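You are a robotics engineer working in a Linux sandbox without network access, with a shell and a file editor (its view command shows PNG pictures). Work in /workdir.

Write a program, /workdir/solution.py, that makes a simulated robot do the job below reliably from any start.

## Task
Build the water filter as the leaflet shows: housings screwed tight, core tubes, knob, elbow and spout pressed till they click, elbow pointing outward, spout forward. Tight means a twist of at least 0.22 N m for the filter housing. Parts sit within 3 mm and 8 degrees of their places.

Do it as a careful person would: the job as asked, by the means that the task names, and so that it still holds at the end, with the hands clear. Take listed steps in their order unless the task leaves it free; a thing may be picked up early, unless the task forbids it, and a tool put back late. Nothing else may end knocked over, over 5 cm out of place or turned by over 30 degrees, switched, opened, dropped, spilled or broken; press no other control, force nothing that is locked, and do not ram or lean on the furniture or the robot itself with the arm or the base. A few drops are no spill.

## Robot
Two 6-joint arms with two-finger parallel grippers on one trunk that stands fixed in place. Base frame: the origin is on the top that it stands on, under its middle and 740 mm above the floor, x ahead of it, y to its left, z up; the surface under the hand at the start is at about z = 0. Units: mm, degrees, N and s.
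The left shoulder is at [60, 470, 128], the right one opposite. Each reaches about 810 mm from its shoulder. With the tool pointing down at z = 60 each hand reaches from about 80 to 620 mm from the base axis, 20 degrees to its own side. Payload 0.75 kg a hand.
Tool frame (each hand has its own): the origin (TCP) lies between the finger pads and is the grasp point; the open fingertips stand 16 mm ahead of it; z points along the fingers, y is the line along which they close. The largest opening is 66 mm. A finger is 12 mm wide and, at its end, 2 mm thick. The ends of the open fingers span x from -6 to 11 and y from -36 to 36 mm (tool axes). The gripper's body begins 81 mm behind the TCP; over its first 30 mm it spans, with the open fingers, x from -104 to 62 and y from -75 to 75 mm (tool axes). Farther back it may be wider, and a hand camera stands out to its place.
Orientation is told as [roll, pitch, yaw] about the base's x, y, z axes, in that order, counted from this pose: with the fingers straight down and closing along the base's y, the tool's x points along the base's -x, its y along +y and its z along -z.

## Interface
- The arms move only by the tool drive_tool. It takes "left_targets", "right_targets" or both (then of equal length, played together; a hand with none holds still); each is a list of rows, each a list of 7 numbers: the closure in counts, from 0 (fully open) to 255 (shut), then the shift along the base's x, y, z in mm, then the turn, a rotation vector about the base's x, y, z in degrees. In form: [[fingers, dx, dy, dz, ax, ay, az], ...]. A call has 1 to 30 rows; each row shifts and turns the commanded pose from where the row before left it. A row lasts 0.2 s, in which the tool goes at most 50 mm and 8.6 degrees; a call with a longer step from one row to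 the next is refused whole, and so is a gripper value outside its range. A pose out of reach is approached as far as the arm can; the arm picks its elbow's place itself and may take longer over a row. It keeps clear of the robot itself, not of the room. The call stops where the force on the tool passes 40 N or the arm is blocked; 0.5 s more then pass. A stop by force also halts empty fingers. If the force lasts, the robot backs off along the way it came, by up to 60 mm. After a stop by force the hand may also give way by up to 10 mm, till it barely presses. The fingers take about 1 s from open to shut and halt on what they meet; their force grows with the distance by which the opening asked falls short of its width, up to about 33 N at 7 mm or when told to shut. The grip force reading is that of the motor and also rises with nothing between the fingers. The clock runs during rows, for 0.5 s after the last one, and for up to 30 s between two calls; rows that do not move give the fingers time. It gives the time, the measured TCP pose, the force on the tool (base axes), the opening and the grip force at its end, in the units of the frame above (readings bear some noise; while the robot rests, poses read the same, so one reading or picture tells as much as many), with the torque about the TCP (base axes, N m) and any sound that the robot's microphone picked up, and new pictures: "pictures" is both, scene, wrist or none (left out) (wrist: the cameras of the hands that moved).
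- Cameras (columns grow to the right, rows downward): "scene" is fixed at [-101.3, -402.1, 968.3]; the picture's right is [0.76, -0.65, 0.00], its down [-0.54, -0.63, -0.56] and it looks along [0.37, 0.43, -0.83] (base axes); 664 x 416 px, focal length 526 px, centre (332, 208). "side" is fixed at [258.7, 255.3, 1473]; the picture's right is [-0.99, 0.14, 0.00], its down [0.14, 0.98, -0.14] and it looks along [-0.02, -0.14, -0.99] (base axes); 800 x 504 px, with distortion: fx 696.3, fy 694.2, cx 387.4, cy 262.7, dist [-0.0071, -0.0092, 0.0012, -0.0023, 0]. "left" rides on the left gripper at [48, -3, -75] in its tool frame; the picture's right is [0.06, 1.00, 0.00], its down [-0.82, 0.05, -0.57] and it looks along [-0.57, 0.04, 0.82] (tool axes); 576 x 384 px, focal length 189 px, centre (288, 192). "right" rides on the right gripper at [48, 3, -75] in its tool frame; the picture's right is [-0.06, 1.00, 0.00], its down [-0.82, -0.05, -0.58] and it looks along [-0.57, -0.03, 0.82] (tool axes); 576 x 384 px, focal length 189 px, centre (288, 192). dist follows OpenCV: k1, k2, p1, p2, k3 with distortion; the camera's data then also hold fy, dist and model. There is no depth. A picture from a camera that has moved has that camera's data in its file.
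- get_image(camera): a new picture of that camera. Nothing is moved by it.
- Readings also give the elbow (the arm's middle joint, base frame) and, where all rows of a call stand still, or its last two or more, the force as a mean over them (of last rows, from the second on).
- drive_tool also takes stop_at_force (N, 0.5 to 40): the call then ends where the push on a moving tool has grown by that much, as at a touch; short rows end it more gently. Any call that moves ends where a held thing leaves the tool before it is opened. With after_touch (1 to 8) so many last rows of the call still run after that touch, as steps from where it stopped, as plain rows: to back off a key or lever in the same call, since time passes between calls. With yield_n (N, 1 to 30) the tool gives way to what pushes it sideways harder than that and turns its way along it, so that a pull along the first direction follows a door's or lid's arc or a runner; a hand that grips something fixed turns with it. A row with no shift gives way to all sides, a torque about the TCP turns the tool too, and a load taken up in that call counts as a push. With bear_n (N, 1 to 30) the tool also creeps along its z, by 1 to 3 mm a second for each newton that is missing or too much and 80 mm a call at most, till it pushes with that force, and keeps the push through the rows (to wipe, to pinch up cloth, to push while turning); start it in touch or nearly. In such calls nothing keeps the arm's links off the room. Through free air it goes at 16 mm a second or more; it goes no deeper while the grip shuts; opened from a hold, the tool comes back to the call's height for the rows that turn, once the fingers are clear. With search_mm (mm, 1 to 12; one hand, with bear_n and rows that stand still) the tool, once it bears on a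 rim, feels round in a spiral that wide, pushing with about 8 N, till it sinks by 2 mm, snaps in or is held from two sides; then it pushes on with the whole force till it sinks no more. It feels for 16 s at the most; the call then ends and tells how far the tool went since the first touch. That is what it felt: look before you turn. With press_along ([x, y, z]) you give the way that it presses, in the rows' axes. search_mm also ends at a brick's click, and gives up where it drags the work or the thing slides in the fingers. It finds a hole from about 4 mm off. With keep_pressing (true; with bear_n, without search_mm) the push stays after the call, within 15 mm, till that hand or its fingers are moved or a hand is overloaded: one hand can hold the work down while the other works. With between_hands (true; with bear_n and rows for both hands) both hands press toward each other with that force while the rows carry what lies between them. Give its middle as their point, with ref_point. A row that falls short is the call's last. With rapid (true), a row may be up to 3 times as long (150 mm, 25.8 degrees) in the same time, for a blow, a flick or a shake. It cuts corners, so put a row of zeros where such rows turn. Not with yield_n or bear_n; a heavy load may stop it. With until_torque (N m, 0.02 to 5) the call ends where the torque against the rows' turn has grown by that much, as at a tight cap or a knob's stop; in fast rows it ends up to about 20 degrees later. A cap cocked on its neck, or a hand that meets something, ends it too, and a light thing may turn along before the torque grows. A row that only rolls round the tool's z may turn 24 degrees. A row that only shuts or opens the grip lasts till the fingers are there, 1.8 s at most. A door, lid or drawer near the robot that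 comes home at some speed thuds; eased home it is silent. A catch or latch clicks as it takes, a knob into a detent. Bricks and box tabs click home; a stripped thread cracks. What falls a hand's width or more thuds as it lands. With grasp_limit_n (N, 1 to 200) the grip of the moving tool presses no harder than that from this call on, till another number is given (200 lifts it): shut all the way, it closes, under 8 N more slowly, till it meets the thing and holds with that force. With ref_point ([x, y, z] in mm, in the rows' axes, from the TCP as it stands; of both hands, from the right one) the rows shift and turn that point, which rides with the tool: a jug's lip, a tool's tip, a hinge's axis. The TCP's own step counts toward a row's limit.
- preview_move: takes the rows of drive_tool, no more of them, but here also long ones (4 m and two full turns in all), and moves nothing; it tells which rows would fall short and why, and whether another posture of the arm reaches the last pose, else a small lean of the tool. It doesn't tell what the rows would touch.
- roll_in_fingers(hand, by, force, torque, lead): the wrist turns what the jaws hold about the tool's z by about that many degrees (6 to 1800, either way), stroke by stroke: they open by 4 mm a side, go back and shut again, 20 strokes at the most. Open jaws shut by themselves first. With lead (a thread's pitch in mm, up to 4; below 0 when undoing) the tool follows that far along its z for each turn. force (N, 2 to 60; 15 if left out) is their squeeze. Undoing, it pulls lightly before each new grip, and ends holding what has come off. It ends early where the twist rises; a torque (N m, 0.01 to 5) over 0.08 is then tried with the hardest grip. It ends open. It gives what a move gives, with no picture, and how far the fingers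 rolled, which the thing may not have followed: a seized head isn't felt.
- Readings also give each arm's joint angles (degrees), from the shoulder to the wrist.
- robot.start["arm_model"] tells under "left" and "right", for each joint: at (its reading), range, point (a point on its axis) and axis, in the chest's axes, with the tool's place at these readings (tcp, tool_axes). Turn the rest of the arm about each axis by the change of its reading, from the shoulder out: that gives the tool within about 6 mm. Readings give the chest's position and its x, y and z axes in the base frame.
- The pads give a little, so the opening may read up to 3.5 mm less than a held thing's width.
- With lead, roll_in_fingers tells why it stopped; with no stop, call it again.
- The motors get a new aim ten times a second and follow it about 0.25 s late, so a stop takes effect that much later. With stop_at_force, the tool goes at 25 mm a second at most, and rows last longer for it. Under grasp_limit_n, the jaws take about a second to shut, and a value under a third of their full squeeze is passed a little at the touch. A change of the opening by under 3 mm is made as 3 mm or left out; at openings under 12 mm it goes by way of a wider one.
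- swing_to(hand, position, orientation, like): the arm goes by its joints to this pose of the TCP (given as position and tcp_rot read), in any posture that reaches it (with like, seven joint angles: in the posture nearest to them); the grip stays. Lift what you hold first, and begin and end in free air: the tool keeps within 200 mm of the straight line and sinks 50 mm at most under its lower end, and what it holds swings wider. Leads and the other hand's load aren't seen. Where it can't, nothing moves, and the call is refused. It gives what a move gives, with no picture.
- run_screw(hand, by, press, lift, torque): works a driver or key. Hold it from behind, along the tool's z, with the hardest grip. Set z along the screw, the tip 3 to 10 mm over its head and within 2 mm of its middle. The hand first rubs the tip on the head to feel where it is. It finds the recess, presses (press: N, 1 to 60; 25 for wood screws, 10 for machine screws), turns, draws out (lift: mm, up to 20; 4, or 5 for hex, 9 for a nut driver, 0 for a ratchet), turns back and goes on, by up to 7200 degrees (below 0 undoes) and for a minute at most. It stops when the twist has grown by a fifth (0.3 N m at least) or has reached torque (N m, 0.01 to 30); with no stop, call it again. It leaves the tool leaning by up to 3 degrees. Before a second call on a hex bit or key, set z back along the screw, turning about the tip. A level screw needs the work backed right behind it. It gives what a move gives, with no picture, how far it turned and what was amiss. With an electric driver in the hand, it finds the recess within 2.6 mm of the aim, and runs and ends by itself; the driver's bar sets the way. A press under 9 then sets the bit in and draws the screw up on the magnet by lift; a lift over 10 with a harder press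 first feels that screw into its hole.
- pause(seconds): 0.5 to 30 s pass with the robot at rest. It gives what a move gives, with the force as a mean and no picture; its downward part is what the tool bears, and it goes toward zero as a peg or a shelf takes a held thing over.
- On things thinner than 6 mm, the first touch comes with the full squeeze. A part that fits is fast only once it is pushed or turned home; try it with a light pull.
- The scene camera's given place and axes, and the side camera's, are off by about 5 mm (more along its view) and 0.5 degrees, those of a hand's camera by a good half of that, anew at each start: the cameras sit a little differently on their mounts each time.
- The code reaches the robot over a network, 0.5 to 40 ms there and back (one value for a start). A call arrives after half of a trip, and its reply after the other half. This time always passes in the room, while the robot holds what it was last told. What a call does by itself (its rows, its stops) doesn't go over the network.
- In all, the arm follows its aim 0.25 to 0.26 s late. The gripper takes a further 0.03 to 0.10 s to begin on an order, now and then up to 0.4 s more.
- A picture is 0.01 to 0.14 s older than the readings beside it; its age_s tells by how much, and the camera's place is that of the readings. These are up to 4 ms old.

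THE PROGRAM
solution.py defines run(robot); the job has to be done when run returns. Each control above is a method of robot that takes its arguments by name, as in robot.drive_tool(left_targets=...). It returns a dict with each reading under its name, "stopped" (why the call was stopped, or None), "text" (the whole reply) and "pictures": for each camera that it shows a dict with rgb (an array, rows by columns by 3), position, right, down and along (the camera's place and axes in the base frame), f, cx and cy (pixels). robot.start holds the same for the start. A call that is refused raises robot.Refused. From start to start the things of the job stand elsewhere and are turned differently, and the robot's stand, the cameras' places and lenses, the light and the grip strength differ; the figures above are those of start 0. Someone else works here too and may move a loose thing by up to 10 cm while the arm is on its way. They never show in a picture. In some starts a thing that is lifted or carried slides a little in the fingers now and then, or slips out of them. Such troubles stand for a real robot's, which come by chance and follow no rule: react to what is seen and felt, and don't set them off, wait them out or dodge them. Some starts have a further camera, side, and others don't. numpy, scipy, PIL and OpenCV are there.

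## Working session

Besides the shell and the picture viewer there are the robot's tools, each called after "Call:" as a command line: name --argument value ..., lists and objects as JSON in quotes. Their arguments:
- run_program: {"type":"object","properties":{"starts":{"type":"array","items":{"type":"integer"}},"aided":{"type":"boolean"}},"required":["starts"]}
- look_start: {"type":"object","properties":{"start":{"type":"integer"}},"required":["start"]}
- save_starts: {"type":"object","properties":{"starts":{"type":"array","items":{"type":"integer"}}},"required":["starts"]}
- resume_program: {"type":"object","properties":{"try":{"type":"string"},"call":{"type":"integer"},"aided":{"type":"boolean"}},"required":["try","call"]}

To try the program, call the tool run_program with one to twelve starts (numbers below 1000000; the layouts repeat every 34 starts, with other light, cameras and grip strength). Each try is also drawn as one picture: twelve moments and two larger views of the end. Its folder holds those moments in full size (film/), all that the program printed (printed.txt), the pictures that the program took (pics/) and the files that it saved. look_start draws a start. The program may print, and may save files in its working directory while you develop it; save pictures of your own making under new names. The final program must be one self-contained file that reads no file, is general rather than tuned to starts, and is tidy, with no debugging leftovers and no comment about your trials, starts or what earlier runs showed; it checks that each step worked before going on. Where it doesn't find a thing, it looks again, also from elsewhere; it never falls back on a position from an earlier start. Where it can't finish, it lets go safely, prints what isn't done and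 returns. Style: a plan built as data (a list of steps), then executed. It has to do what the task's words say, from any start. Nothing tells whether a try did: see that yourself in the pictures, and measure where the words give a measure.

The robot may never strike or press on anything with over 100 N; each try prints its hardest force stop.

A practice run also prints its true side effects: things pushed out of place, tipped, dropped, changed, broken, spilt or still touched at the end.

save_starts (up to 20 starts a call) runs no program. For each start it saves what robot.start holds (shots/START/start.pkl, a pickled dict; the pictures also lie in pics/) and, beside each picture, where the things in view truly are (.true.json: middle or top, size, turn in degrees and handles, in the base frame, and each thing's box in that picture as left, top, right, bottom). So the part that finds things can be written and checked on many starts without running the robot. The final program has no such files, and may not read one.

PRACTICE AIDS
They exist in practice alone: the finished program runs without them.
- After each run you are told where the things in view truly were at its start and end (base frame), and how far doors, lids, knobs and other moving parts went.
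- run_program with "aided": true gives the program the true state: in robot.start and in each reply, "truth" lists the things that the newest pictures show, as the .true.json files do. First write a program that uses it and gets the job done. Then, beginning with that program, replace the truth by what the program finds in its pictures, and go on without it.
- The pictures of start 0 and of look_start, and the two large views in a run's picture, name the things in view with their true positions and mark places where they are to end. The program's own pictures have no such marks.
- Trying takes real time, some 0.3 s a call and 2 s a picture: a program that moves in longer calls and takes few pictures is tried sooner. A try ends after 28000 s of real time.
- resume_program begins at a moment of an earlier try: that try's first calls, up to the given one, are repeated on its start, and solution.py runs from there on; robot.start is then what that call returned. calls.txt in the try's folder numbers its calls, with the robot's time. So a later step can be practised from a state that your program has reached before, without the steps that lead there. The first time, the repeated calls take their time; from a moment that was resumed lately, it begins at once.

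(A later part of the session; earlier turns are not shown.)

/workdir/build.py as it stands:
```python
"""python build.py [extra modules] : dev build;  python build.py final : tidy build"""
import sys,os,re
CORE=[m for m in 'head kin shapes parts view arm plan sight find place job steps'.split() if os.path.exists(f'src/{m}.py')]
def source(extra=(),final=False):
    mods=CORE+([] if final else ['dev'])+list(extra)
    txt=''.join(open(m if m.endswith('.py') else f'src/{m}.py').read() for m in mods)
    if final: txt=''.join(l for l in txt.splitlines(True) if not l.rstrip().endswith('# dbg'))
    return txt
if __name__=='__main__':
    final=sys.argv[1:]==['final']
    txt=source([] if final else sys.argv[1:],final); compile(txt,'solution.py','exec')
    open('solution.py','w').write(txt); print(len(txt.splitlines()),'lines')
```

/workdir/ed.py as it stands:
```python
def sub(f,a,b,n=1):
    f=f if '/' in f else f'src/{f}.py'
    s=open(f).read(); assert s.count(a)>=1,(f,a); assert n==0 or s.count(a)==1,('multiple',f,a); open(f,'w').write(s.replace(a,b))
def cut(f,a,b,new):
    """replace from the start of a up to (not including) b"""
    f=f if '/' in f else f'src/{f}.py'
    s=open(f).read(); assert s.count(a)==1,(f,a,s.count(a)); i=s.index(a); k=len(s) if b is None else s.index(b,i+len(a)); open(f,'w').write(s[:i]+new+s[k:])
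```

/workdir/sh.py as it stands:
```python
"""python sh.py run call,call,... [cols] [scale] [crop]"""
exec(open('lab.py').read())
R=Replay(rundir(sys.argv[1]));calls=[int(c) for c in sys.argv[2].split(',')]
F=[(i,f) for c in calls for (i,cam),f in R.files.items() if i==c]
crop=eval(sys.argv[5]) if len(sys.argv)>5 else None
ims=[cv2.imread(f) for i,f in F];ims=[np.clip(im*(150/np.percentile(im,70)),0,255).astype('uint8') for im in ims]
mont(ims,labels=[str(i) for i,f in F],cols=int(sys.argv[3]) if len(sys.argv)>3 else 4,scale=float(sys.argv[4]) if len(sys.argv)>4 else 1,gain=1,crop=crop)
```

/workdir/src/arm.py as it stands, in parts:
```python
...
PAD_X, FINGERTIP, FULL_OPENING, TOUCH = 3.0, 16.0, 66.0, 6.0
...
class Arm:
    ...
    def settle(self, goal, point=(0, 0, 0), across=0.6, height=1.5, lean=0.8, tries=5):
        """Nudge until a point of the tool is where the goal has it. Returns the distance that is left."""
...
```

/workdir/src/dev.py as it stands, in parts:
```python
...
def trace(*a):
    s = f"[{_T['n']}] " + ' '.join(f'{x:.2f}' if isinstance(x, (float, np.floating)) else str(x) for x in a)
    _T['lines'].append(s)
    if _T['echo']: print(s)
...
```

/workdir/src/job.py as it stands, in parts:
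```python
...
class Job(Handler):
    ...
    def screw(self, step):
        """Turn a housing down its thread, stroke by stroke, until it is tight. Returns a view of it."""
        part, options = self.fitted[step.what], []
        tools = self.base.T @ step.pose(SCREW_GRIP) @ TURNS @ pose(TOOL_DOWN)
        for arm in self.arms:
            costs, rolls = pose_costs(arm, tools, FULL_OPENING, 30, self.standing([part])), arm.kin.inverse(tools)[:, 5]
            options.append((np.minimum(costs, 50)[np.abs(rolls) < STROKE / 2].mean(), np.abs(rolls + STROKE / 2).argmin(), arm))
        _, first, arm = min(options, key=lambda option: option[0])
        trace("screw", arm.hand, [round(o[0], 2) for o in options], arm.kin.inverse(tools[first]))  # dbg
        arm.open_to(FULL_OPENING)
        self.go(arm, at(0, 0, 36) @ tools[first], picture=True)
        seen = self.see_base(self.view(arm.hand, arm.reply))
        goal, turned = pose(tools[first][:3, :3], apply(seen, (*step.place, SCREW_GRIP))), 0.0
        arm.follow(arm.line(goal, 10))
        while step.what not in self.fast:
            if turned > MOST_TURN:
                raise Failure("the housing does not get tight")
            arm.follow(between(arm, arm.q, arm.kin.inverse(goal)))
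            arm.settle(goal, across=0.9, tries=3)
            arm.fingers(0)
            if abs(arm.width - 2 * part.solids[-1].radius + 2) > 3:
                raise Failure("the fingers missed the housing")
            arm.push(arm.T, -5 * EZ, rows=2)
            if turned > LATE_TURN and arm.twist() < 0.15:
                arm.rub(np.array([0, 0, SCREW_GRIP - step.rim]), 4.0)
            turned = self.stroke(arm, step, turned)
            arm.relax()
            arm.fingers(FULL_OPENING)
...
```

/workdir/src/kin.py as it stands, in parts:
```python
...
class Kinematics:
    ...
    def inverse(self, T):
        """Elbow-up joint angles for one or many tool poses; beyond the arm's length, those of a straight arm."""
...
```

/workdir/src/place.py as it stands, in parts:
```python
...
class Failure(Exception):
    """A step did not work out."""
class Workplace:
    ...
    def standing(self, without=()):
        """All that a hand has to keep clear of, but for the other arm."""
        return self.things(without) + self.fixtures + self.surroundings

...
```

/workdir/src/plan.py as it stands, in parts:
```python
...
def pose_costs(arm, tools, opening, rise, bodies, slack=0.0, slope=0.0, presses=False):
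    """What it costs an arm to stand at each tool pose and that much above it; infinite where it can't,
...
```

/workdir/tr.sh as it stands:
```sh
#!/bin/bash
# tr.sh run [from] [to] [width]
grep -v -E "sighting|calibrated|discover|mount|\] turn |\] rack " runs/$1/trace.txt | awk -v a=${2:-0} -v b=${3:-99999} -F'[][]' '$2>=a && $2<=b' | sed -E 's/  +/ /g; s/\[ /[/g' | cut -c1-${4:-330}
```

```bash
cd /workdir && ./tr.sh 025_start21 405 437 170; cat > t77.py <<'E'
import pickle,sys,numpy as np
np.set_printoptions(precision=1,suppress=True,linewidth=200)
L=pickle.load(open(f'runs/{sys.argv[1]}/log.pkl','rb'));h=sys.argv[4]
for i in range(int(sys.argv[2]),int(sys.argv[3])+1):
    n,k,r,t=L[i];rows=np.array(k.get(h+'_targets',[[0]*7]))
    print(i,n[:5],len(rows),rows[:,1:].sum(0),np.array(r[h+'_position']),np.array(r[h+'_joint angles']),r[h+'_contact_force'],r[h+'_width'],[l[:90] for l in r['text'].split('\n') if not l.startswith(("left","right","chest","t:","stops so","picture"))])
E
python t77.py 025_start21 422 438 right
```

```text
[405] sink [0.49 0.13 3.28 -0.45 -0.26 -0.37] [0.5, -0.2, 9.4]
[406] sink [0.72 -0.09 3.31 -0.66 -0.34 0.01] [-1.5, 0.9, 8.7]
[407] sink [0.7 -0.14 3.32 -0.68 -0.34 0.31] [1.8, -5.1, 14.5]
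[408] rubbed 2.50 [0.5 -0.64 43.51 -0.88 -0.2 0.77]
[409] sink [0.5 -0.64 3.11 -0.88 -0.2 0.77] [-0.7, 0.2, 9.1]
[410] sink [0.5 -0.64 3.11 -0.88 -0.2 0.77] [0.8, -3.1, 13.1]
[412] rubbed 4.50 [0.42 -1.27 42.89 -1.06 -0.21 0.14]
[413] sink [0.35 -1.1 2.48 -1.03 -0.21 -0.25] [1.3, -6.7, 7.8]
[414] sink [0.26 -1.15 2.47 -1.02 -0.21 -0.55] [-2.4, 2.0, 9.1]
[414] enter housing [0.26 -1.15 42.87 -1.02 -0.21 -0.55]
[416] opened [0.31 0.5 -0.6 ]
[417] base 241 242 [0.27 -0.65 0.08 -0.22 -0.22 -0.05]
[417] FITTED carbon housing 0.63 [1.27 1.45 8.12 0.65 -0.59 0.03] [0.63 0.62 0.63]
[417] screw right [np.float64(0.85), np.float64(0.81)] [66.27 39.11 46.2 0. 94.69 -112.6 ]
[419] base 153 217 [0.84 1.93 0.67 -0.42 0.36 -0.31]
[421] settle 0 [-1.75 -2.14 -1.32 -0.6 0.53 -0.12]
[422] settle 1 [-2.38 0.24 -0.02 -0.34 -0.08 0.29]
[423] settle 2 [-0.46 1.11 -1.84 -0.04 -0.2 0.19]
[424] settle 3 [-2.74 1.73 -2.64 -0.06 -0.21 -0.02]
[427] roll 239.30 0.06 54.30 [0.7, 9.8, 12.7]
[431] settle 0 [-5.11 -1.11 -2.54 -0.59 0.44 0.57]
[432] settle 1 [-0.72 -0.37 -4.9 -0.02 0.1 0.15]
[433] settle 2 [-2.87 -2.83 -5.93 -0.8 0.45 0.14]
[434] settle 3 [-3.76 -2.65 -8.5 -1.24 -0.11 0.32]
[437] TOLD stopped in row 4 (right hand): the force on the tool passed its limit at 40 N (the readings are from after the stop); the commanded pose is now the measured on
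[437] roll 261.87 0.01 51.30 [6.3, 15.0, 9.6]
422 drive 2 [ 3.1 -2.6 -0.1 -0.1  0.7 -0.6] [274.8  29.2 148.4] [  67.4   40.2    0.    44.1   -1.8   94.  -109.9] [3.7, 10.8, 2.3] 66.0 []
423 drive 2 [-4.3  2.2  2.5  0.2 -0.2  0.7] [272.9  28.3 150.2] [  67.5   40.2    0.    43.8   -1.8   94.7 -109.8] [-4.3, -12.0, -7.1] 66.0 []
424 drive 2 [ 4.8 -1.7 -2.1  0.3  0.4 -0.4] [275.2  27.7 151. ] [  67.3   40.2    0.    43.7   -1.8   94.8 -110.3] [-5.8, -12.8, -6.3] 66.0 []
425 drive 2 [0. 0. 0. 0. 0. 0.] [275.2  26.8 150.8] [  67.1   40.2    0.    43.6   -1.5   95.  -110.3] [1.3, 3.2, 1.0] 54.3 []
426 drive 4 [  3.5  -2.6 -20.   -2.5   1.   -0.3] [275.2  26.8 150.6] [  67.1   40.     0.    44.1   -1.4   94.6 -110.3] [6.1, 17.1, 21.8] 54.3 []
427 drive 30 [   0.     0.     0.     4.7    1.4 -239.9] [268.7  29.7 146.4] [ 67.2  40.5   0.   44.    0.4  94.7 128.9] [0.7, 9.8, 12.7] 54.3 []
428 drive 1 [-6.   4.5 20.   3.1  0.6  1. ] [269.5  29.9 146.4] [ 66.9  40.2   0.   44.5   1.   94.1 129.2] [4.8, 14.7, 3.6] 54.3 []
429 drive 2 [0. 0. 0. 0. 0. 0.] [269.5  30.  146.7] [ 66.9  40.2   0.   44.5   1.1  94.1 129.1] [-1.4, -1.6, -3.7] 66.0 []
430 drive 30 [  4.3  -0.7   1.8  -6.2 -15.5 216.2] [275.3  30.6 153.3] [ 67.4  40.7   0.   42.4  -1.8  95.1 -86.9] [6.2, 18.4, 9.7] 66.0 []
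431 drive 3 [ 0.3 -0.1  0.2 -1.2 -1.4 22.4] [277.5  30.6 151. ] [  67.3   40.6    0.    43.    -2.2   94.4 -109.7] [7.8, 21.6, 7.4] 66.0 []
432 drive 2 [-7.4  0.8 -2.3 -0.8  0.5  0.7] [273.1  29.8 153.3] [  67.7   40.6    0.    42.5   -2.1   95.5 -109.7] [-7.4, -20.0, -8.5] 66.0 []
433 drive 2 [ 5.7  0.7  0.1  0.9  0.1 -0.5] [275.2  32.3 154.4] [  67.6   40.6    0.    42.3   -2.1   94.8 -109.8] [0.9, 4.7, 2.6] 66.0 []
434 drive 2 [-0.5 -1.  -0.  -0.3  0.4  0. ] [276.1  32.1 156.9] [  67.2   40.6    0.    41.8   -1.4   95.1 -109.9] [5.0, 12.1, 7.3] 66.0 []
435 drive 2 [0. 0. 0. 0. 0. 0.] [282.1  26.8 156.4] [  66.6   40.6    0.    41.9   -2.    95.7 -110.1] [2.6, -1.9, 3.9] 51.9 []
436 drive 4 [ 10.8  -2.7 -14.2  -1.7   0.   -1.1] [282.2  26.9 156.4] [  66.6   41.     0.    41.2   -2.    96.2 -110.2] [-8.5, -13.6, 7.4] 51.6 []
437 drive 30 [   0.     0.     0.     8.6    4.2 -239.8] [282.4  22.3 156.5] [ 66.4  41.2   0.   40.9  -2.   97.8 -87.6] [6.3, 15.0, 9.6] 51.3 ['stopped in row 4 (right hand): the force on the tool passed its limit at 40 N (the reading']
438 drive 4 [  0.    0.    0.    0.3  -0.1 -10. ] [281.8  20.9 156.5] [ 66.5  40.9   0.   41.4  -2.3  97.8 -78.8] [-0.7, -2.7, 2.4] 51.3 []
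```

```bash
cd /workdir && cat > t78.py <<'E'
import glob,pickle,re,os
tot=0
for d in sorted(glob.glob('runs/0*')):
    if not os.path.exists(d+'/log.pkl') or not os.path.exists(d+'/trace.txt'): continue
    T=open(d+'/trace.txt').read().split('\n')
    if sum(' STEP ' in l for l in T)<10: continue
    tot+=1;ev=[];step=''
    L=None
    for l in T:
        if ' STEP ' in l: step=l.split('STEP ')[1]
        if ('TOLD' in l and 'left the tool' in l) or ('TROUBLE' in l and 'slipped' in l):
            L=L or pickle.load(open(d+'/log.pkl','rb'));n=int(l[1:l.index(']')]);h='left' if 'left_targets' in L[n][1] else 'right'
            ev.append(f"{step.split()[-1]}@{n} z{L[n][2][h+'_position'][2]:.0f}{'*' if 'thud' in l else ''}")
    if ev: print(d[5:],*ev,sep=' | ')
print(tot)
E
python t78.py
```

```text
015_start0 | housing@302 z176
015_start13 | housing@282 z266
015_start2 | housing@543 z164
016_start13 | housing@380 z76
018_start13 | cartridge@198 z201 | housing@404 z72 | housing@429 z76
018_start7 | spout@624 z56
019_start0 | housing@345 z183 | housing@551 z75 | housing@576 z78
019_start18 | cartridge@214 z206*
019_start3 | housing@474 z277* | spout@708 z55 | spout@761 z49
019_start33 | housing@558 z68 | housing@697 z82
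021_start10 | spout@620 z112
021_start3 | housing@452 z143 | spout@771 z101
025_start21 | housing@295 z144
50
```

```bash
cd /workdir && python - <<'E'
from ed import *
sub('job','''            costs, rolls = pose_costs(arm, tools, FULL_OPENING, 30, self.standing([part])), arm.kin.inverse(tools)[:, 5]
''','''            costs = pose_costs(arm, tools, FULL_OPENING, 30, self.standing([part]), presses=True)
            rolls = arm.kin.inverse(tools)[:, 5]
''')
sub('job','''            arm.settle(goal, across=0.9, tries=3)
''','''            if arm.settle(goal, across=0.9, tries=3) > 5:
                raise Failure("something keeps the fingers from the housing")
''')
E
python - <<'E'
import glob,re,numpy as np
v=[]
for d in glob.glob('/workdir/runs/02[15]*'):
    T=open(d+'/trace.txt').read().split('\n');last=None
    for l in T:
        if ' settle ' in l: last=l
        if ' roll ' in l and last:
            x=np.array(last[last.rindex('[')+1:-1].split(),float);v.append((round(np.linalg.norm(x[:3]),1),d[-11:],last[:6]));last=None
print(len(v),sorted(v)[-8:])
E
python build.py
```

```text
361 [(np.float64(3.3), '025_start15', '[405] '), (np.float64(3.3), '025_start15', '[433] '), (np.float64(3.4), '/021_start6', '[364] '), (np.float64(3.6), '/021_start6', '[574] '), (np.float64(3.8), '025_start28', '[339] '), (np.float64(4.2), '021_start27', '[489] '), (np.float64(4.2), '025_start21', '[424] '), (np.float64(9.7), '025_start21', '[434] ')]
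2516 lines
```

Call:
run_program --starts '[31,32,37,40,57,67,41,47,52,35,39,42]'

```text
start 31: the program ran to its end; ended at 1875 s after 864 calls; force stops 6, the hardest at 40 N; side effects: filter housing2 on the floor; picture: runs/026_start31/film.png
truly, at the start (base frame, mm): filter base middle [308.0, 122.0, 29.0], turned -91.0 degrees; seal ring middle [261.0, 444.0, 19.0], turned -89.0 degrees; white cartridge middle [226.0, -184.0, 35.0], turned 70.0 degrees; top disc middle [189.0, 269.0, 8.0], turned -177.0 degrees; seal ring middle [356.0, 445.0, 19.0], turned -89.0 degrees; black cartridge middle [130.0, -199.0, 35.0], turned -26.0 degrees; top disc middle [460.0, 121.0, 8.0], turned 28.0 degrees; seal ring middle [451.0, 447.0, 19.0], turned -89.0 degrees; green cartridge middle [250.0, -104.0, 35.0], turned -156.0 degrees; top disc middle [467.0, 37.0, 8.0], turned -157.0 degrees; inlet strainer middle [208.0, 7.0, 9.0], turned -130.0 degrees; check valve middle [496.0, -238.0, 9.0], turned 69.0 degrees; core tube middle [248.0, 356.0, 62.0], turned -89.0 degrees; filter housing middle [113.0, 79.0, 28.0], turned 120.0 degrees; core tube middle [303.0, 357.0, 62.0], turned -89.0 degrees; filter housing middle [348.0, -257.0, 28.0], turned 111.0 degrees
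truly, at the end (base frame, mm): filter base middle [308.0, 122.0, 29.0], turned -91.0 degrees; seal ring middle [327.0, 121.0, 31.0], turned -137.0 degrees; white cartridge middle [327.0, 206.0, 79.0], turned -33.0 degrees; top disc middle [327.0, 207.0, 122.0], turned -144.0 degrees; seal ring middle [325.0, 36.0, 31.0], turned -155.0 degrees; black cartridge middle [327.0, 121.0, 79.0], turned 18.0 degrees; top disc middle [326.0, 121.0, 122.0], turned 28.0 degrees; seal ring middle [327.0, 206.0, 31.0], turned -136.0 degrees; green cartridge middle [325.0, 37.0, 79.0], turned -158.0 degrees; top disc middle [325.0, 36.0, 122.0], turned -173.0 degrees; inlet strainer middle [329.0, 265.0, 37.0], turned -150.0 degrees; check valve middle [323.0, -21.0, 37.0], turned -32.0 degrees; filter housing middle [328.0, 206.0, 91.0], turned -81.0 degrees; filter housing middle [326.0, 122.0, 91.0], turned 20.0 degrees; core tube middle [325.0, 37.0, 82.0], turned -151.0 degrees; inlet elbow middle [329.0, 272.0, 62.0], turned -92.0 degrees
TROUBLE 349 carbon housing stopped in row 8 (left hand): the force on the tool passed its limit a
TROUBLE 356 carbon housing stopped in row 9 (left hand): the force on the tool passed its limit a
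TROUBLE 377 carbon housing stopped in row 8 (left hand): the force on the tool passed its limit a
TROUBLE 383 carbon housing stopped in row 9 (left hand): the force on the tool passed its limit a
TROUBLE 400 carbon housing stopped in row 8 (left hand): the force on the tool passed its limit a
TROUBLE 407 carbon housing stopped in row 9 (left hand): the force on the tool passed its limit a
TROUBLE 577 mineral housing no housing is to be seen
TROUBLE 597 mineral housing no housing is to be seen
TROUBLE 615 mineral housing no housing is to be seen
TROUBLE 642 mineral housing no housing is to be seen
TROUBLE 666 mineral housing no housing is to be seen
TROUBLE 691 mineral housing no housing is to be seen
TROUBLE 715 mineral housing no housing is to be seen
NOT DONE mineral housing no housing is to be seen
TURN spout -10.3 (0.44) -0.3 (0.63)
calls 864 real 2446 cpu 168

start 32: the program ran to its end; ended at 1425 s after 738 calls; force stops 2, the hardest at 40 N; side effects: none; picture: runs/026_start32/film.png
truly, at the start (base frame, mm): filter base middle [308.0, 10.0, 29.0], turned -90.0 degrees; seal ring middle [278.0, 332.0, 19.0], turned -90.0 degrees; white cartridge middle [256.0, -299.0, 35.0], turned 46.0 degrees; top disc middle [419.0, 172.0, 8.0], turned 1.0 degrees; seal ring middle [373.0, 332.0, 19.0], turned -90.0 degrees; black cartridge middle [571.0, -315.0, 35.0], turned -155.0 degrees; top disc middle [479.0, 39.0, 8.0], turned -109.0 degrees; seal ring middle [468.0, 332.0, 19.0], turned -90.0 degrees; green cartridge middle [484.0, -47.0, 35.0], turned 144.0 degrees; top disc middle [180.0, -42.0, 8.0], turned -100.0 degrees; inlet strainer middle [213.0, -224.0, 9.0], turned 132.0 degrees; check valve middle [184.0, -141.0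, 9.0], turned -86.0 degrees; core tube middle [263.0, 245.0, 62.0], turned -90.0 degrees; filter housing middle [345.0, -218.0, 28.0], turned -10.0 degrees; core tube middle [318.0, 245.0, 62.0], turned -90.0 degrees; filter housing middle [363.0, -308.0, 58.0], turned -90.0 degrees
truly, at the end (base frame, mm): filter base middle [308.0, 13.0, 29.0], turned -90.0 degrees; seal ring middle [326.0, -73.0, 31.0], turned -118.0 degrees; white cartridge middle [326.0, 98.0, 79.0], turned -133.0 degrees; top disc middle [326.0, 13.0, 122.0], turned -13.0 degrees; seal ring middle [326.0, 98.0, 31.0], turned -149.0 degrees; black cartridge middle [326.0, 13.0, 79.0], turned -108.0 degrees; top disc middle [326.0, -72.0, 122.0], turned -124.0 degrees; seal ring middle [327.0, 13.0, 30.0], turned -178.0 degrees; green cartridge middle [326.0, -72.0, 79.0], turned 159.0 degrees; top disc middle [325.0, 98.0, 122.0], turned -84.0 degrees; inlet strainer middle [326.0, 155.0, 37.0], turned 145.0 degrees; check valve middle [327.0, -131.0, 37.0], turned -89.0 degrees; core tube middle [326.0, 13.0, 82.0], turned -105.0 degrees; filter housing middle [326.0, 13.0, 91.0], turned -140.0 degrees; core tube middle [326.0, -72.0, 82.0], turned -91.0 degrees; filter housing middle [326.0, 98.0, 91.0], turned -47.0 degrees
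TROUBLE 454 carbon housing stopped in row 4 (left hand): the force on the tool passed its limit a
TURN spout 0.2 (0.76) -1.3 (0.62)
calls 738 real 2227 cpu 102

start 37: the program ran to its end; ended at 1584 s after 790 calls; force stops 0; side effects: none; picture: runs/026_start37/film.png
truly, at the start (base frame, mm): filter base middle [299.0, 13.0, 29.0], turned -90.0 degrees; seal ring middle [278.0, 332.0, 19.0], turned -90.0 degrees; white cartridge middle [182.0, -358.0, 35.0], turned 137.0 degrees; top disc middle [122.0, 348.0, 8.0], turned -21.0 degrees; seal ring middle [373.0, 332.0, 19.0], turned -90.0 degrees; black cartridge middle [184.0, -90.0, 35.0], turned 109.0 degrees; top disc middle [433.0, 105.0, 8.0], turned -44.0 degrees; seal ring middle [468.0, 332.0, 19.0], turned -90.0 degrees; green cartridge middle [127.0, 0.0, 35.0], turned 146.0 degrees; top disc middle [435.0, -129.0, 8.0], turned 180.0 degrees; inlet strainer middle [543.0, -246.0, 9.0], turned 57.0 degrees; check valve middle [503.0, 150.0, 9.0], turned -79.0 degrees; core tube middle [263.0, 245.0, 62.0], turned -90.0 degrees; filter housing middle [175.0, -281.0, 28.0], turned 178.0 degrees; core tube middle [318.0, 245.0, 62.0], turned -90.0 degrees; filter housing middle [298.0, -275.0, 28.0], turned -88.0 degrees
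truly, at the end (base frame, mm): filter base middle [299.0, 13.0, 29.0], turned -90.0 degrees; seal ring middle [317.0, 98.0, 31.0], turned -150.0 degrees; white cartridge middle [317.0, 99.0, 79.0], turned -27.0 degrees; top disc middle [317.0, -71.0, 122.0], turned 175.0 degrees; seal ring middle [317.0, 13.0, 30.0], turned -135.0 degrees; black cartridge middle [317.0, 12.0, 79.0], turned 133.0 degrees; top disc middle [316.0, 99.0, 122.0], turned -57.0 degrees; seal ring middle [317.0, -73.0, 31.0], turned -119.0 degrees; green cartridge middle [317.0, -72.0, 79.0], turned 132.0 degrees; top disc middle [316.0, 13.0, 122.0], turned -164.0 degrees; inlet strainer middle [315.0, 156.0, 37.0], turned 41.0 degrees; check valve middle [317.0, -130.0, 37.0], turned -94.0 degrees; core tube middle [317.0, -72.0, 82.0], turned -118.0 degrees; filter housing middle [316.0, 98.0, 91.0], turned -97.0 degrees; core tube middle [317.0, 13.0, 82.0], turned -74.0 degrees; filter housing middle [317.0, 13.0, 91.0], turned 67.0 degrees
TROUBLE 497 carbon housing something keeps the fingers from the housing
TROUBLE 752 spout the spout does not point the right way
TURN spout 0.1 (0.75) -0.5 (0.62)
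calls 790 real 2341 cpu 118

start 40: the program ran to its end; ended at 1372 s after 708 calls; force stops 0; side effects: none; picture: runs/026_start40/film.png
truly, at the start (base frame, mm): filter base middle [236.0, -53.0, 29.0], turned 2.0 degrees; seal ring middle [243.0, 334.0, 19.0], turned -98.0 degrees; white cartridge middle [301.0, -173.0, 35.0], turned 84.0 degrees; top disc middle [270.0, 116.0, 8.0], turned 55.0 degrees; seal ring middle [338.0, 321.0, 19.0], turned -98.0 degrees; black cartridge middle [462.0, -108.0, 35.0], turned -110.0 degrees; top disc middle [419.0, 137.0, 8.0], turned -82.0 degrees; seal ring middle [432.0, 308.0, 19.0], turned -98.0 degrees; green cartridge middle [379.0, -267.0, 35.0], turned -138.0 degrees; top disc middle [379.0, 64.0, 8.0], turned -23.0 degrees; inlet strainer middle [213.0, 111.0, 9.0], turned 54.0 degrees; check valve middle [449.0, -333.0, 9.0], turned -163.0 degrees; core tube middle [217.0, 250.0, 62.0], turned -98.0 degrees; filter housing middle [177.0, -258.0, 28.0], turned -158.0 degrees; core tube middle [271.0, 242.0, 62.0], turned -98.0 degrees; filter housing middle [333.0, -352.0, 28.0], turned 176.0 degrees
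truly, at the end (base frame, mm): filter base middle [236.0, -53.0, 29.0], turned 2.0 degrees; seal ring middle [235.0, -34.0, 31.0], turned -88.0 degrees; white cartridge middle [151.0, -39.0, 79.0], turned 118.0 degrees; top disc middle [150.0, -39.0, 122.0], turned -92.0 degrees; seal ring middle [320.0, -31.0, 31.0], turned -58.0 degrees; black cartridge middle [235.0, -35.0, 79.0], turned -93.0 degrees; top disc middle [235.0, -36.0, 122.0], turned -110.0 degrees; seal ring middle [150.0, -39.0, 31.0], turned 179.0 degrees; green cartridge middle [320.0, -31.0, 79.0], turned -105.0 degrees; top disc middle [319.0, -32.0, 122.0], turned -35.0 degrees; inlet strainer middle [91.0, -41.0, 37.0], turned 116.0 degrees; check valve middle [378.0, -30.0, 37.0], turned -23.0 degrees; core tube middle [235.0, -35.0, 82.0], turned -129.0 degrees; filter housing middle [150.0, -38.0, 91.0], turned 73.0 degrees; core tube middle [320.0, -32.0, 82.0], turned -103.0 degrees; filter housing middle [235.0, -35.0, 91.0], turned 75.0 degrees
TURN spout 0.5 (0.61) 0.9 (0.60)
calls 708 real 2304 cpu 93

start 57: the program ran to its end; ended at 1492 s after 764 calls; force stops 2, the hardest at 40 N; side effects: none; picture: runs/026_start57/film.png
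truly, at the start (base frame, mm): filter base middle [142.0, 13.0, 29.0], turned 90.0 degrees; seal ring middle [154.0, 333.0, 19.0], turned -92.0 degrees; white cartridge middle [207.0, -244.0, 35.0], turned -32.0 degrees; top disc middle [265.0, 53.0, 8.0], turned 136.0 degrees; seal ring middle [249.0, 330.0, 19.0], turned -92.0 degrees; black cartridge middle [487.0, -110.0, 35.0], turned 8.0 degrees; top disc middle [341.0, 46.0, 8.0], turned -79.0 degrees; seal ring middle [344.0, 326.0, 19.0], turned -92.0 degrees; green cartridge middle [406.0, -151.0, 35.0], turned -156.0 degrees; top disc middle [457.0, -30.0, 8.0], turned -43.0 degrees; inlet strainer middle [238.0, -338.0, 9.0], turned -172.0 degrees; check valve middle [158.0, -342.0, 9.0], turned -90.0 degrees; core tube middle [136.0, 246.0, 62.0], turned -92.0 degrees; filter housing middle [491.0, -283.0, 28.0], turned 174.0 degrees; core tube middle [191.0, 245.0, 62.0], turned -92.0 degrees; filter housing middle [348.0, -341.0, 28.0], turned 132.0 degrees
truly, at the end (base frame, mm): filter base middle [141.0, 12.0, 29.0], turned 90.0 degrees; seal ring middle [123.0, 96.0, 31.0], turned -62.0 degrees; white cartridge middle [123.0, -72.0, 79.0], turned -16.0 degrees; top disc middle [124.0, -73.0, 122.0], turned 121.0 degrees; seal ring middle [124.0, -73.0, 31.0], turned -107.0 degrees; black cartridge middle [122.0, 12.0, 79.0], turned 48.0 degrees; top disc middle [123.0, 11.0, 122.0], turned -105.0 degrees; seal ring middle [123.0, 11.0, 31.0], turned -165.0 degrees; green cartridge middle [122.0, 97.0, 79.0], turned -125.0 degrees; top disc middle [122.0, 97.0, 122.0], turned 1.0 degrees; inlet strainer middle [123.0, -131.0, 37.0], turned -131.0 degrees; check valve middle [122.0, 154.0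, 37.0], turned -20.0 degrees; core tube middle [122.0, 97.0, 82.0], turned -72.0 degrees; filter housing middle [122.0, 97.0, 91.0], turned -95.0 degrees; core tube middle [123.0, 12.0, 82.0], turned -132.0 degrees; filter housing middle [123.0, -73.0, 91.0], turned 39.0 degrees
TROUBLE 498 mineral housing stopped in row 2 (left hand): the force on the tool passed its limit a
TROUBLE 507 mineral housing stopped in row 12 (left hand): the force on the tool passed its limit 
TURN spout 1.0 (0.69) 3.6 (0.62)
calls 764 real 2327 cpu 111

start 67: the program ran to its end; ended at 1502 s after 833 calls; force stops 0; side effects: none; picture: runs/026_start67/film.png
truly, at the start (base frame, mm): filter base middle [306.0, -22.0, 29.0], turned -89.0 degrees; seal ring middle [262.0, 309.0, 19.0], turned -90.0 degrees; white cartridge middle [178.0, 87.0, 35.0], turned 23.0 degrees; top disc middle [187.0, 448.0, 8.0], turned 99.0 degrees; seal ring middle [357.0, 309.0, 19.0], turned -90.0 degrees; black cartridge middle [488.0, -212.0, 35.0], turned -161.0 degrees; top disc middle [376.0, 469.0, 8.0], turned -108.0 degrees; seal ring middle [452.0, 309.0, 19.0], turned -90.0 degrees; green cartridge middle [159.0, -173.0, 35.0], turned -54.0 degrees; top disc middle [425.0, -88.0, 8.0], turned -126.0 degrees; inlet strainer middle [420.0, -34.0, 9.0], turned -74.0 degrees; check valve middle [504.0, 12.0, 9.0], turned -157.0 degrees; core tube middle [248.0, 222.0, 62.0], turned -90.0 degrees; filter housing middle [338.0, -320.0, 28.0], turned 25.0 degrees; core tube middle [303.0, 222.0, 62.0], turned -90.0 degrees; filter housing middle [130.0, -324.0, 28.0], turned 134.0 degrees
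truly, at the end (base frame, mm): filter base middle [305.0, -23.0, 29.0], turned -89.0 degrees; seal ring middle [322.0, -23.0, 31.0], turned -58.0 degrees; white cartridge middle [322.0, 61.0, 79.0], turned 39.0 degrees; top disc middle [324.0, -108.0, 122.0], turned -110.0 degrees; seal ring middle [322.0, 62.0, 31.0], turned -150.0 degrees; black cartridge middle [323.0, -23.0, 79.0], turned -131.0 degrees; top disc middle [322.0, 61.0, 122.0], turned -166.0 degrees; seal ring middle [323.0, -108.0, 31.0], turned -109.0 degrees; green cartridge middle [324.0, -108.0, 79.0], turned -69.0 degrees; top disc middle [322.0, -23.0, 122.0], turned 10.0 degrees; inlet strainer middle [321.0, 120.0, 37.0], turned -113.0 degrees; check valve middle [325.0, -167.0, 37.0], turned -155.0 degrees; core tube middle [323.0, -23.0, 82.0], turned -106.0 degrees; filter housing middle [323.0, -23.0, 91.0], turned -25.0 degrees; core tube middle [324.0, -108.0, 82.0], turned -89.0 degrees; filter housing middle [321.0, 62.0, 91.0], turned -157.0 degrees
TROUBLE 768 spout the fingers missed the spout
TROUBLE 780 spout the fingers missed the spout
TROUBLE 791 spout the fingers missed the spout
TROUBLE 801 spout the fingers missed the spout
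TROUBLE 811 spout the fingers missed the spout
TROUBLE 821 spout the fingers missed the spout
TROUBLE 830 spout the fingers missed the spout
NOT DONE spout the fingers missed the spout
calls 833 real 2427 cpu 114

start 41: the program ran to its end; ended at 1282 s after 652 calls; force stops 0; side effects: none; picture: runs/026_start41/film.png
truly, at the start (base frame, mm): filter base middle [281.0, 205.0, 29.0], turned -93.0 degrees; seal ring middle [278.0, 532.0, 19.0], turned -90.0 degrees; white cartridge middle [242.0, -184.0, 35.0], turned 177.0 degrees; top disc middle [148.0, 354.0, 8.0], turned -56.0 degrees; seal ring middle [373.0, 532.0, 19.0], turned -90.0 degrees; black cartridge middle [468.0, -35.0, 35.0], turned 135.0 degrees; top disc middle [426.0, 342.0, 8.0], turned -64.0 degrees; seal ring middle [468.0, 532.0, 19.0], turned -90.0 degrees; green cartridge middle [310.0, -68.0, 35.0], turned 58.0 degrees; top disc middle [467.0, 45.0, 8.0], turned 33.0 degrees; inlet strainer middle [300.0, -11.0, 9.0], turned -128.0 degrees; check valve middle [399.0, 50.0, 9.0], turned 55.0 degrees; core tube middle [263.0, 445.0, 62.0], turned -90.0 degrees; filter housing middle [143.0, -60.0, 28.0], turned -99.0 degrees; core tube middle [318.0, 445.0, 62.0], turned -90.0 degrees; filter housing middle [455.0, -136.0, 28.0], turned 146.0 degrees
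truly, at the end (base frame, mm): filter base middle [280.0, 205.0, 29.0], turned -93.0 degrees; seal ring middle [295.0, 119.0, 31.0], turned -154.0 degrees; white cartridge middle [303.0, 289.0, 79.0], turned 82.0 degrees; top disc middle [294.0, 119.0, 122.0], turned -85.0 degrees; seal ring middle [298.0, 204.0, 31.0], turned -137.0 degrees; black cartridge middle [297.0, 205.0, 79.0], turned 147.0 degrees; top disc middle [302.0, 289.0, 122.0], turned -81.0 degrees; seal ring middle [302.0, 289.0, 31.0], turned -124.0 degrees; green cartridge middle [294.0, 119.0, 79.0], turned 80.0 degrees; top disc middle [298.0, 204.0, 122.0], turned 28.0 degrees; inlet strainer middle [306.0, 347.0, 37.0], turned -144.0 degrees; check valve middle [290.0, 61.0, 37.0], turned 172.0 degrees; core tube middle [294.0, 119.0, 82.0], turned -138.0 degrees; filter housing middle [294.0, 119.0, 91.0], turned 20.0 degrees; core tube middle [298.0, 204.0, 82.0], turned -138.0 degrees; filter housing middle [302.0, 289.0, 91.0], turned 4.0 degrees
TURN spout 1.2 (0.62) -0.6 (0.71)
calls 652 real 2093 cpu 89

start 47: the program ran to its end; ended at 1327 s after 692 calls; force stops 0; side effects: none; picture: runs/026_start47/film.png
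truly, at the start (base frame, mm): filter base middle [225.0, -12.0, 29.0], turned -79.0 degrees; seal ring middle [171.0, 312.0, 19.0], turned -90.0 degrees; white cartridge middle [146.0, -295.0, 35.0], turned -52.0 degrees; top disc middle [525.0, 437.0, 8.0], turned 163.0 degrees; seal ring middle [266.0, 312.0, 19.0], turned -90.0 degrees; black cartridge middle [479.0, -373.0, 35.0], turned 9.0 degrees; top disc middle [433.0, 82.0, 8.0], turned -90.0 degrees; seal ring middle [361.0, 312.0, 19.0], turned -90.0 degrees; green cartridge middle [307.0, -259.0, 35.0], turned 24.0 degrees; top disc middle [400.0, -133.0, 8.0], turned -12.0 degrees; inlet strainer middle [460.0, -317.0, 9.0], turned 110.0 degrees; check valve middle [502.0, 137.0, 9.0], turned -145.0 degrees; core tube middle [156.0, 225.0, 62.0], turned -90.0 degrees; filter housing middle [252.0, -342.0, 28.0], turned -154.0 degrees; core tube middle [211.0, 225.0, 62.0], turned -90.0 degrees; filter housing middle [388.0, -223.0, 58.0], turned -110.0 degrees
truly, at the end (base frame, mm): filter base middle [221.0, -19.0, 29.0], turned -78.0 degrees; seal ring middle [258.0, -98.0, 31.0], turned -167.0 degrees; white cartridge middle [221.0, 69.0, 79.0], turned -114.0 degrees; top disc middle [221.0, 68.0, 122.0], turned 103.0 degrees; seal ring middle [238.0, -14.0, 31.0], turned -149.0 degrees; black cartridge middle [239.0, -15.0, 79.0], turned 66.0 degrees; top disc middle [239.0, -16.0, 122.0], turned 29.0 degrees; seal ring middle [221.0, 69.0, 31.0], turned -151.0 degrees; green cartridge middle [257.0, -97.0, 79.0], turned 37.0 degrees; top disc middle [257.0, -98.0, 122.0], turned 1.0 degrees; inlet strainer middle [209.0, 125.0, 37.0], turned 176.0 degrees; check valve middle [270.0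, -155.0, 37.0], turned -166.0 degrees; core tube middle [257.0, -98.0, 82.0], turned -80.0 degrees; filter housing middle [239.0, -15.0, 91.0], turned 61.0 degrees; core tube middle [239.0, -15.0, 82.0], turned -93.0 degrees; filter housing middle [221.0, 68.0, 91.0], turned -88.0 degrees
TURN spout -0.2 (0.82) -1.7 (0.59)
calls 692 real 2151 cpu 88

start 52: the program ran to its end; ended at 1392 s after 698 calls; force stops 0; side effects: none; picture: runs/026_start52/film.png
truly, at the start (base frame, mm): filter base middle [314.0, 58.0, 29.0], turned -90.0 degrees; seal ring middle [276.0, 385.0, 19.0], turned -79.0 degrees; white cartridge middle [164.0, 53.0, 35.0], turned -14.0 degrees; top disc middle [461.0, 181.0, 8.0], turned -93.0 degrees; seal ring middle [369.0, 404.0, 19.0], turned -79.0 degrees; black cartridge middle [333.0, -272.0, 35.0], turned 154.0 degrees; top disc middle [488.0, -8.0, 8.0], turned -14.0 degrees; seal ring middle [462.0, 423.0, 19.0], turned -79.0 degrees; green cartridge middle [554.0, -345.0, 35.0], turned -55.0 degrees; top disc middle [177.0, -55.0, 8.0], turned 146.0 degrees; inlet strainer middle [98.0, -81.0, 9.0], turned 36.0 degrees; check valve middle [425.0, -72.0, 9.0], turned 69.0 degrees; core tube middle [279.0, 297.0, 62.0], turned -79.0 degrees; filter housing middle [334.0, -190.0, 28.0], turned 174.0 degrees; core tube middle [333.0, 308.0, 62.0], turned -79.0 degrees; filter housing middle [133.0, -246.0, 28.0], turned 131.0 degrees
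truly, at the end (base frame, mm): filter base middle [320.0, 60.0, 29.0], turned -89.0 degrees; seal ring middle [338.0, -24.0, 30.0], turned -59.0 degrees; white cartridge middle [336.0, 146.0, 79.0], turned 16.0 degrees; top disc middle [337.0, 60.0, 122.0], turned -130.0 degrees; seal ring middle [335.0, 146.0, 31.0], turned -134.0 degrees; black cartridge middle [338.0, 60.0, 79.0], turned -27.0 degrees; top disc middle [338.0, -25.0, 122.0], turned -12.0 degrees; seal ring middle [337.0, 61.0, 31.0], turned -148.0 degrees; green cartridge middle [338.0, -24.0, 79.0], turned -13.0 degrees; top disc middle [336.0, 145.0, 122.0], turned 177.0 degrees; inlet strainer middle [335.0, 203.0, 37.0], turned 38.0 degrees; check valve middle [340.0, -82.0, 37.0], turned 88.0 degrees; core tube middle [339.0, -25.0, 82.0], turned -104.0 degrees; filter housing middle [338.0, 60.0, 91.0], turned 123.0 degrees; core tube middle [338.0, 60.0, 82.0], turned -114.0 degrees; filter housing middle [336.0, 145.0, 91.0], turned -109.0 degrees
TROUBLE 523 mineral housing something keeps the fingers from the housing
TURN spout -3.1 (0.58) -3.8 (0.68)
calls 698 real 2377 cpu 98

start 35: the program ran to its end; ended at 1378 s after 706 calls; force stops 0; side effects: none; picture: runs/026_start35/film.png
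truly, at the start (base frame, mm): filter base middle [322.0, 69.0, 29.0], turned -85.0 degrees; seal ring middle [234.0, 398.0, 19.0], turned -82.0 degrees; white cartridge middle [178.0, 39.0, 35.0], turned 36.0 degrees; top disc middle [112.0, 156.0, 8.0], turned -80.0 degrees; seal ring middle [328.0, 411.0, 19.0], turned -82.0 degrees; black cartridge middle [292.0, -140.0, 35.0], turned 172.0 degrees; top disc middle [475.0, 92.0, 8.0], turned -173.0 degrees; seal ring middle [422.0, 423.0, 19.0], turned -82.0 degrees; green cartridge middle [102.0, 23.0, 35.0], turned -105.0 degrees; top disc middle [472.0, -21.0, 8.0], turned -135.0 degrees; inlet strainer middle [217.0, -66.0, 9.0], turned -86.0 degrees; check valve middle [426.0, -84.0, 9.0], turned -67.0 degrees; core tube middle [231.0, 310.0, 62.0], turned -82.0 degrees; filter housing middle [141.0, -204.0, 28.0], turned -177.0 degrees; core tube middle [286.0, 317.0, 62.0], turned -82.0 degrees; filter housing middle [357.0, -229.0, 28.0], turned 88.0 degrees
truly, at the end (base frame, mm): filter base middle [322.0, 68.0, 29.0], turned -85.0 degrees; seal ring middle [346.0, -14.0, 31.0], turned 7.0 degrees; white cartridge middle [332.0, 155.0, 79.0], turned 57.0 degrees; top disc middle [340.0, 70.0, 122.0], turned -59.0 degrees; seal ring middle [340.0, 71.0, 31.0], turned -159.0 degrees; black cartridge middle [339.0, 70.0, 79.0], turned -165.0 degrees; top disc middle [332.0, 155.0, 122.0], turned 177.0 degrees; seal ring middle [331.0, 154.0, 31.0], turned -145.0 degrees; green cartridge middle [347.0, -15.0, 79.0], turned 154.0 degrees; top disc middle [347.0, -15.0, 122.0], turned -114.0 degrees; inlet strainer middle [326.0, 212.0, 37.0], turned -81.0 degrees; check valve middle [353.0, -72.0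, 37.0], turned 20.0 degrees; core tube middle [347.0, -15.0, 82.0], turned -86.0 degrees; filter housing middle [332.0, 155.0, 91.0], turned -13.0 degrees; core tube middle [340.0, 70.0, 82.0], turned -100.0 degrees; filter housing middle [340.0, 70.0, 91.0], turned -4.0 degrees
TROUBLE 261 sediment housing stopped in row 5 (right hand): the held thing left the tool; the comma
TROUBLE 634 spout stopped in row 6 (left hand): the held thing left the tool; the comman
TURN spout -1.5 (0.59) 1.0 (0.56)
calls 706 real 2198 cpu 106

start 39: the program ran to its end; ended at 1492 s after 748 calls; force stops 0; side effects: none; picture: runs/026_start39/film.png
truly, at the start (base frame, mm): filter base middle [328.0, -18.0, 29.0], turned -90.0 degrees; seal ring middle [227.0, 356.0, 19.0], turned -77.0 degrees; white cartridge middle [494.0, -37.0, 35.0], turned -77.0 degrees; top disc middle [206.0, 125.0, 8.0], turned 10.0 degrees; seal ring middle [320.0, 377.0, 19.0], turned -77.0 degrees; black cartridge middle [480.0, -152.0, 35.0], turned -48.0 degrees; top disc middle [483.0, 169.0, 8.0], turned -5.0 degrees; seal ring middle [412.0, 398.0, 19.0], turned -77.0 degrees; green cartridge middle [227.0, -274.0, 35.0], turned -85.0 degrees; top disc middle [477.0, 31.0, 8.0], turned -28.0 degrees; inlet strainer middle [371.0, -248.0, 9.0], turned 114.0 degrees; check valve middle [308.0, 175.0, 9.0], turned -44.0 degrees; core tube middle [232.0, 267.0, 62.0], turned -77.0 degrees; filter housing middle [470.0, -275.0, 28.0], turned 117.0 degrees; core tube middle [285.0, 280.0, 62.0], turned -77.0 degrees; filter housing middle [170.0, -17.0, 28.0], turned -8.0 degrees
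truly, at the end (base frame, mm): filter base middle [329.0, -19.0, 29.0], turned -90.0 degrees; seal ring middle [346.0, -104.0, 31.0], turned 163.0 degrees; white cartridge middle [347.0, 66.0, 79.0], turned -61.0 degrees; top disc middle [347.0, -19.0, 122.0], turned 14.0 degrees; seal ring middle [347.0, 66.0, 31.0], turned -136.0 degrees; black cartridge middle [347.0, -20.0, 79.0], turned -26.0 degrees; top disc middle [347.0, 66.0, 122.0], turned -34.0 degrees; seal ring middle [346.0, -19.0, 31.0], turned -59.0 degrees; green cartridge middle [347.0, -104.0, 79.0], turned -85.0 degrees; top disc middle [347.0, -104.0, 122.0], turned -27.0 degrees; inlet strainer middle [346.0, 124.0, 37.0], turned 163.0 degrees; check valve middle [347.0, -162.0, 37.0], turned 179.0 degrees; filter housing middle [347.0, -19.0, 91.0], turned -15.0 degrees; filter housing middle [346.0, 66.0, 91.0], turned -114.0 degrees; filter housing middle [347.0, -104.0, 91.0], turned 45.0 degrees; inlet elbow middle [346.0, 132.0, 62.0], turned -90.0 degrees
TROUBLE 365 carbon housing stopped in row 6 (right hand): the held thing left the tool; the comma
TURN spout -0.2 (0.75) -0.5 (0.72)
calls 748 real 2380 cpu 105

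start 42: the program ran to its end; ended at 1342 s after 699 calls; force stops 0; side effects: none; picture: runs/026_start42/film.png
truly, at the start (base frame, mm): filter base middle [308.0, 110.0, 29.0], turned -90.0 degrees; seal ring middle [271.0, 434.0, 19.0], turned -88.0 degrees; white cartridge middle [188.0, 215.0, 35.0], turned 142.0 degrees; top disc middle [433.0, 261.0, 8.0], turned -64.0 degrees; seal ring middle [366.0, 438.0, 19.0], turned -88.0 degrees; black cartridge middle [250.0, -108.0, 35.0], turned 9.0 degrees; top disc middle [467.0, 176.0, 8.0], turned -62.0 degrees; seal ring middle [461.0, 442.0, 19.0], turned -88.0 degrees; green cartridge middle [187.0, 88.0, 35.0], turned -74.0 degrees; top disc middle [448.0, 37.0, 8.0], turned -41.0 degrees; inlet strainer middle [425.0, -237.0, 9.0], turned -52.0 degrees; check valve middle [447.0, 112.0, 9.0], turned -13.0 degrees; core tube middle [260.0, 347.0, 62.0], turned -88.0 degrees; filter housing middle [117.0, -70.0, 28.0], turned -116.0 degrees; core tube middle [315.0, 349.0, 62.0], turned -88.0 degrees; filter housing middle [237.0, -261.0, 28.0], turned 13.0 degrees
truly, at the end (base frame, mm): filter base middle [307.0, 111.0, 29.0], turned -90.0 degrees; seal ring middle [325.0, 195.0, 31.0], turned -136.0 degrees; white cartridge middle [326.0, 196.0, 79.0], turned 157.0 degrees; top disc middle [325.0, 197.0, 122.0], turned -79.0 degrees; seal ring middle [326.0, 112.0, 31.0], turned -136.0 degrees; black cartridge middle [325.0, 111.0, 79.0], turned 38.0 degrees; top disc middle [325.0, 110.0, 122.0], turned -93.0 degrees; seal ring middle [326.0, 26.0, 31.0], turned -151.0 degrees; green cartridge middle [326.0, 25.0, 79.0], turned -59.0 degrees; top disc middle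 [325.0, 26.0, 122.0], turned -55.0 degrees; inlet strainer middle [325.0, 254.0, 37.0], turned -7.0 degrees; check valve middle [325.0, -32.0, 37.0], turned 122.0 degrees; core tube middle [325.0, 111.0, 82.0], turned -120.0 degrees; filter housing middle [325.0, 111.0, 91.0], turned 9.0 degrees; core tube middle [325.0, 196.0, 82.0], turned -106.0 degrees; filter housing middle [325.0, 196.0, 91.0], turned -36.0 degrees
TURN spout 0.5 (0.61) 0.1 (0.69)
calls 699 real 2114 cpu 97
```

```bash
cd /workdir; ./tr.sh 026_start31 336 420 150 | grep -v "settle\|TOLD" | head -50; python sh.py 026_start31 343,346,348,349,353,356 3 0.6
```

```text
[337] opened [0.2 -0. 0. ]
[338] confirm housing 0.50 [1.13 -0.07 2.14 0.15 -0.02 -0. ] [0.5 0.49 0.41] 
[338] choose carbon housing left 0.16 110 10 8 [166.71 -75.19 0. ] None
[340] confirm housing 0.71 [0.48 -0.72 2.7 -0.62 -0.14 -0. ] [0.71 0.71] 
[341] confirm housing 0.62 [-0.1 -0.03 2.45 -0.59 -0.17 0. ] [0.62 0.62] 
[343] gripped 55.20 32.90 [0.46 -0.78 1.48 0.39 -0.29 0.22]
[344] held housing 55.20 0.45 [0.14 0.18 0.04 -0.26 -0.03 0.05] 0.45 [0.13 0.18 0.06 -0.32 -0.03 0.06]
[345] held housing 55.20 0.42 [0.24 -0.41 -0.17 -0.13 -0.14 0.02] 0.32 [2.21 0.27 0.33 0.13 -5.92 -0.02]
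[345] base 244 247 [0.71 -0.19 0. 0.23 -0.17 0.16]
[349] TROUBLE carbon housing stopped in row 8 (left hand): the force on the tool passed its limit at 40 N (the readings are from after the stop); the 
[352] resync left [0.3 -0.2 -0.11] [0.07 -0.25 -0.33 -0.06 0.34 -0.05] [0.01 0.14 0.21 0.1 0.45 0.06]
[353] held housing 55.00 SLID 0.22 [-0.72 0.25 -0.63 0.07 0.23 -0.01] 0.39 [-8.46 -0.03 -1.68 0.4 9. -0.1 ]
[353] base 153 157 [0.06 -0.47 0.5 0.19 -0.19 -0.08]
[356] TROUBLE carbon housing stopped in row 9 (left hand): the force on the tool passed its limit at 40 N (the readings are from after the stop); the 
[359] resync left [-1.5 0.49 -2.11] [0.1 -0.24 -0.28 -0.15 -0.07 0.02] [0.02 0.08 0.13 -0.13 0.01 0.11]
[360] held housing 54.30 SLID 0.16 [1.97 0.56 -0.69 0.16 1.27 -0.06] 0.66 [5.11 0.57 12.24 0.45 6.81 -0.18]
[362] sink [-0.33 1.16 2.95 0.79 0.3 0.12] [-2.2, 6.2, 1.8]
[363] sink [0.29 -1.42 2.04 0.11 0.12 0.14] [1.5, -4.7, 3.0]
[364] sink [-0.32 1.67 -2.46 0.89 0.32 0.14] [-2.5, 10.4, -2.6]
[364] stood [-0.32 1.67 -7.46 0.89 0.32 0.14]
[366] opened [0.01 0. 0. ]
[367] confirm housing 0.58 [-1.95 5.52 2.14 -0.54 -0.26 -0. ] [0.58 0.32] 
[367] choose carbon housing left 0.03 110 0 8 [162.67 97.48 0. ] None
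[368] confirm housing 0.65 [-0.19 -0.1 3.31 -0.08 0.02 0. ] [0.65 0.64] 
[369] confirm housing 0.53 [0.18 0.08 2.83 -0.35 -0.03 0. ] [0.53 0.51] 
[371] gripped 55.20 33.10 [1.08 0.5 0.56 -0.27 -0.38 -0.1 ]
[372] held housing 55.20 0.44 [-0.19 -0.07 -0.03 -0.07 -0.1 -0. ] 0.44 [-0.19 -0.07 -0.04 -0.14 -0.15 -0. ]
[373] held housing 55.20 0.36 [0.52 0.01 -0.67 -0.35 -0.65 -0. ] 0.44 [-7.94 -0.01 7. 0.07 -11.29 0.01]
[373] base 295 312 [0.05 -0.31 -0.42 0.09 -0.05 0.03]
[377] TROUBLE carbon housing stopped in row 8 (left hand): the force on the tool passed its limit at 40 N (the readings are from after the stop); the 
[380] resync left [0.41 -0.21 -4.53] [-0.04 -0.33 0.61 0.01 -0.08 0.08] [-0.07 -0.35 0.36 0.1 -0.35 0.06]
[381] held housing 54.30 0.25 [-0.36 -0.9 0.02 0.23 0.97 0. ] 0.28 [-0.66 -0.08 4.65 -0.22 20.33 0.04]
[381] base 83 85 [0.31 -0.72 1.08 0.03 -0.05 -0.33]
[383] TROUBLE carbon housing stopped in row 9 (left hand): the force on the tool passed its limit at 40 N (the readings are from after the stop); the 
[386] resync left [0.11 -0.31 -5.74] [0.03 -0.08 -0.1 -0.09 0.17 0.07] [-0.03 -0. -0.36 0.02 0.01 0.06]
[387] held housing 54.30 0.19 [1.35 0.26 0.82 0.1 0.13 0. ] 0.27 [-5.8 0.68 8.18 -0.04 -0.98 -0. ]
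[389] sink [0.54 -1.11 2.62 -0.09 -0.07 -0.01] [-1.4, 2.9, 1.6]
[390] sink [0.15 0.31 -1.55 0.49 0.08 -0.01] [-3.4, 10.3, -2.9]
[390] stood [0.15 0.31 -6.55 0.49 0.08 -0.01]
[392] opened [-0. -0.1 0.2]
[393] confirm housing 0.80 [-3.19 7.25 3.02 -0.48 -0.13 -0. ] [0.8 0.16] 
[393] choose carbon housing left 0.09 110 0 8 [161.96 97.46 0. ] None
[394] confirm housing 0.64 [-0.24 0.62 3.07 -0.13 -0.02 -0. ] [0.64 0.64] 
[395] confirm housing 0.52 [-0.05 -0.35 2.65 -0.41 -0.21 0. ] [0.52 0.52] 
[396] gripped 55.20 32.50 [0.43 -0.39 -0.52 -0.06 -0.38 -0.1 ]
[397] held housing 55.20 0.47 [-0.02 0.06 -0.11 0.31 -0.11 0. ] 0.48 [-0.02 0.06 -0.12 0.45 -0.09 0. ]
[398] held housing 55.20 SLID 0.32 [0.5 0.22 -0.23 -0.46 -0.7 -0. ] 0.47 [0.3 0.11 6.68 -0.04 -11.71 -0.01]
[398] base 304 331 [-0.76 1.2 -0.17 -0.08 -0.03 0.42]
[400] TROUBLE carbon housing stopped in row 8 (left hand): the force on the tool passed its limit at 40 N (the readings are from after the stop); the 
[403] resync left [-0.28 -0.31 -5.05] [0.02 -0.07 -0.12 -0.14 0.15 0.02] [-0.01 0.03 -0.21 -0.03 -0.03 0.12]
```

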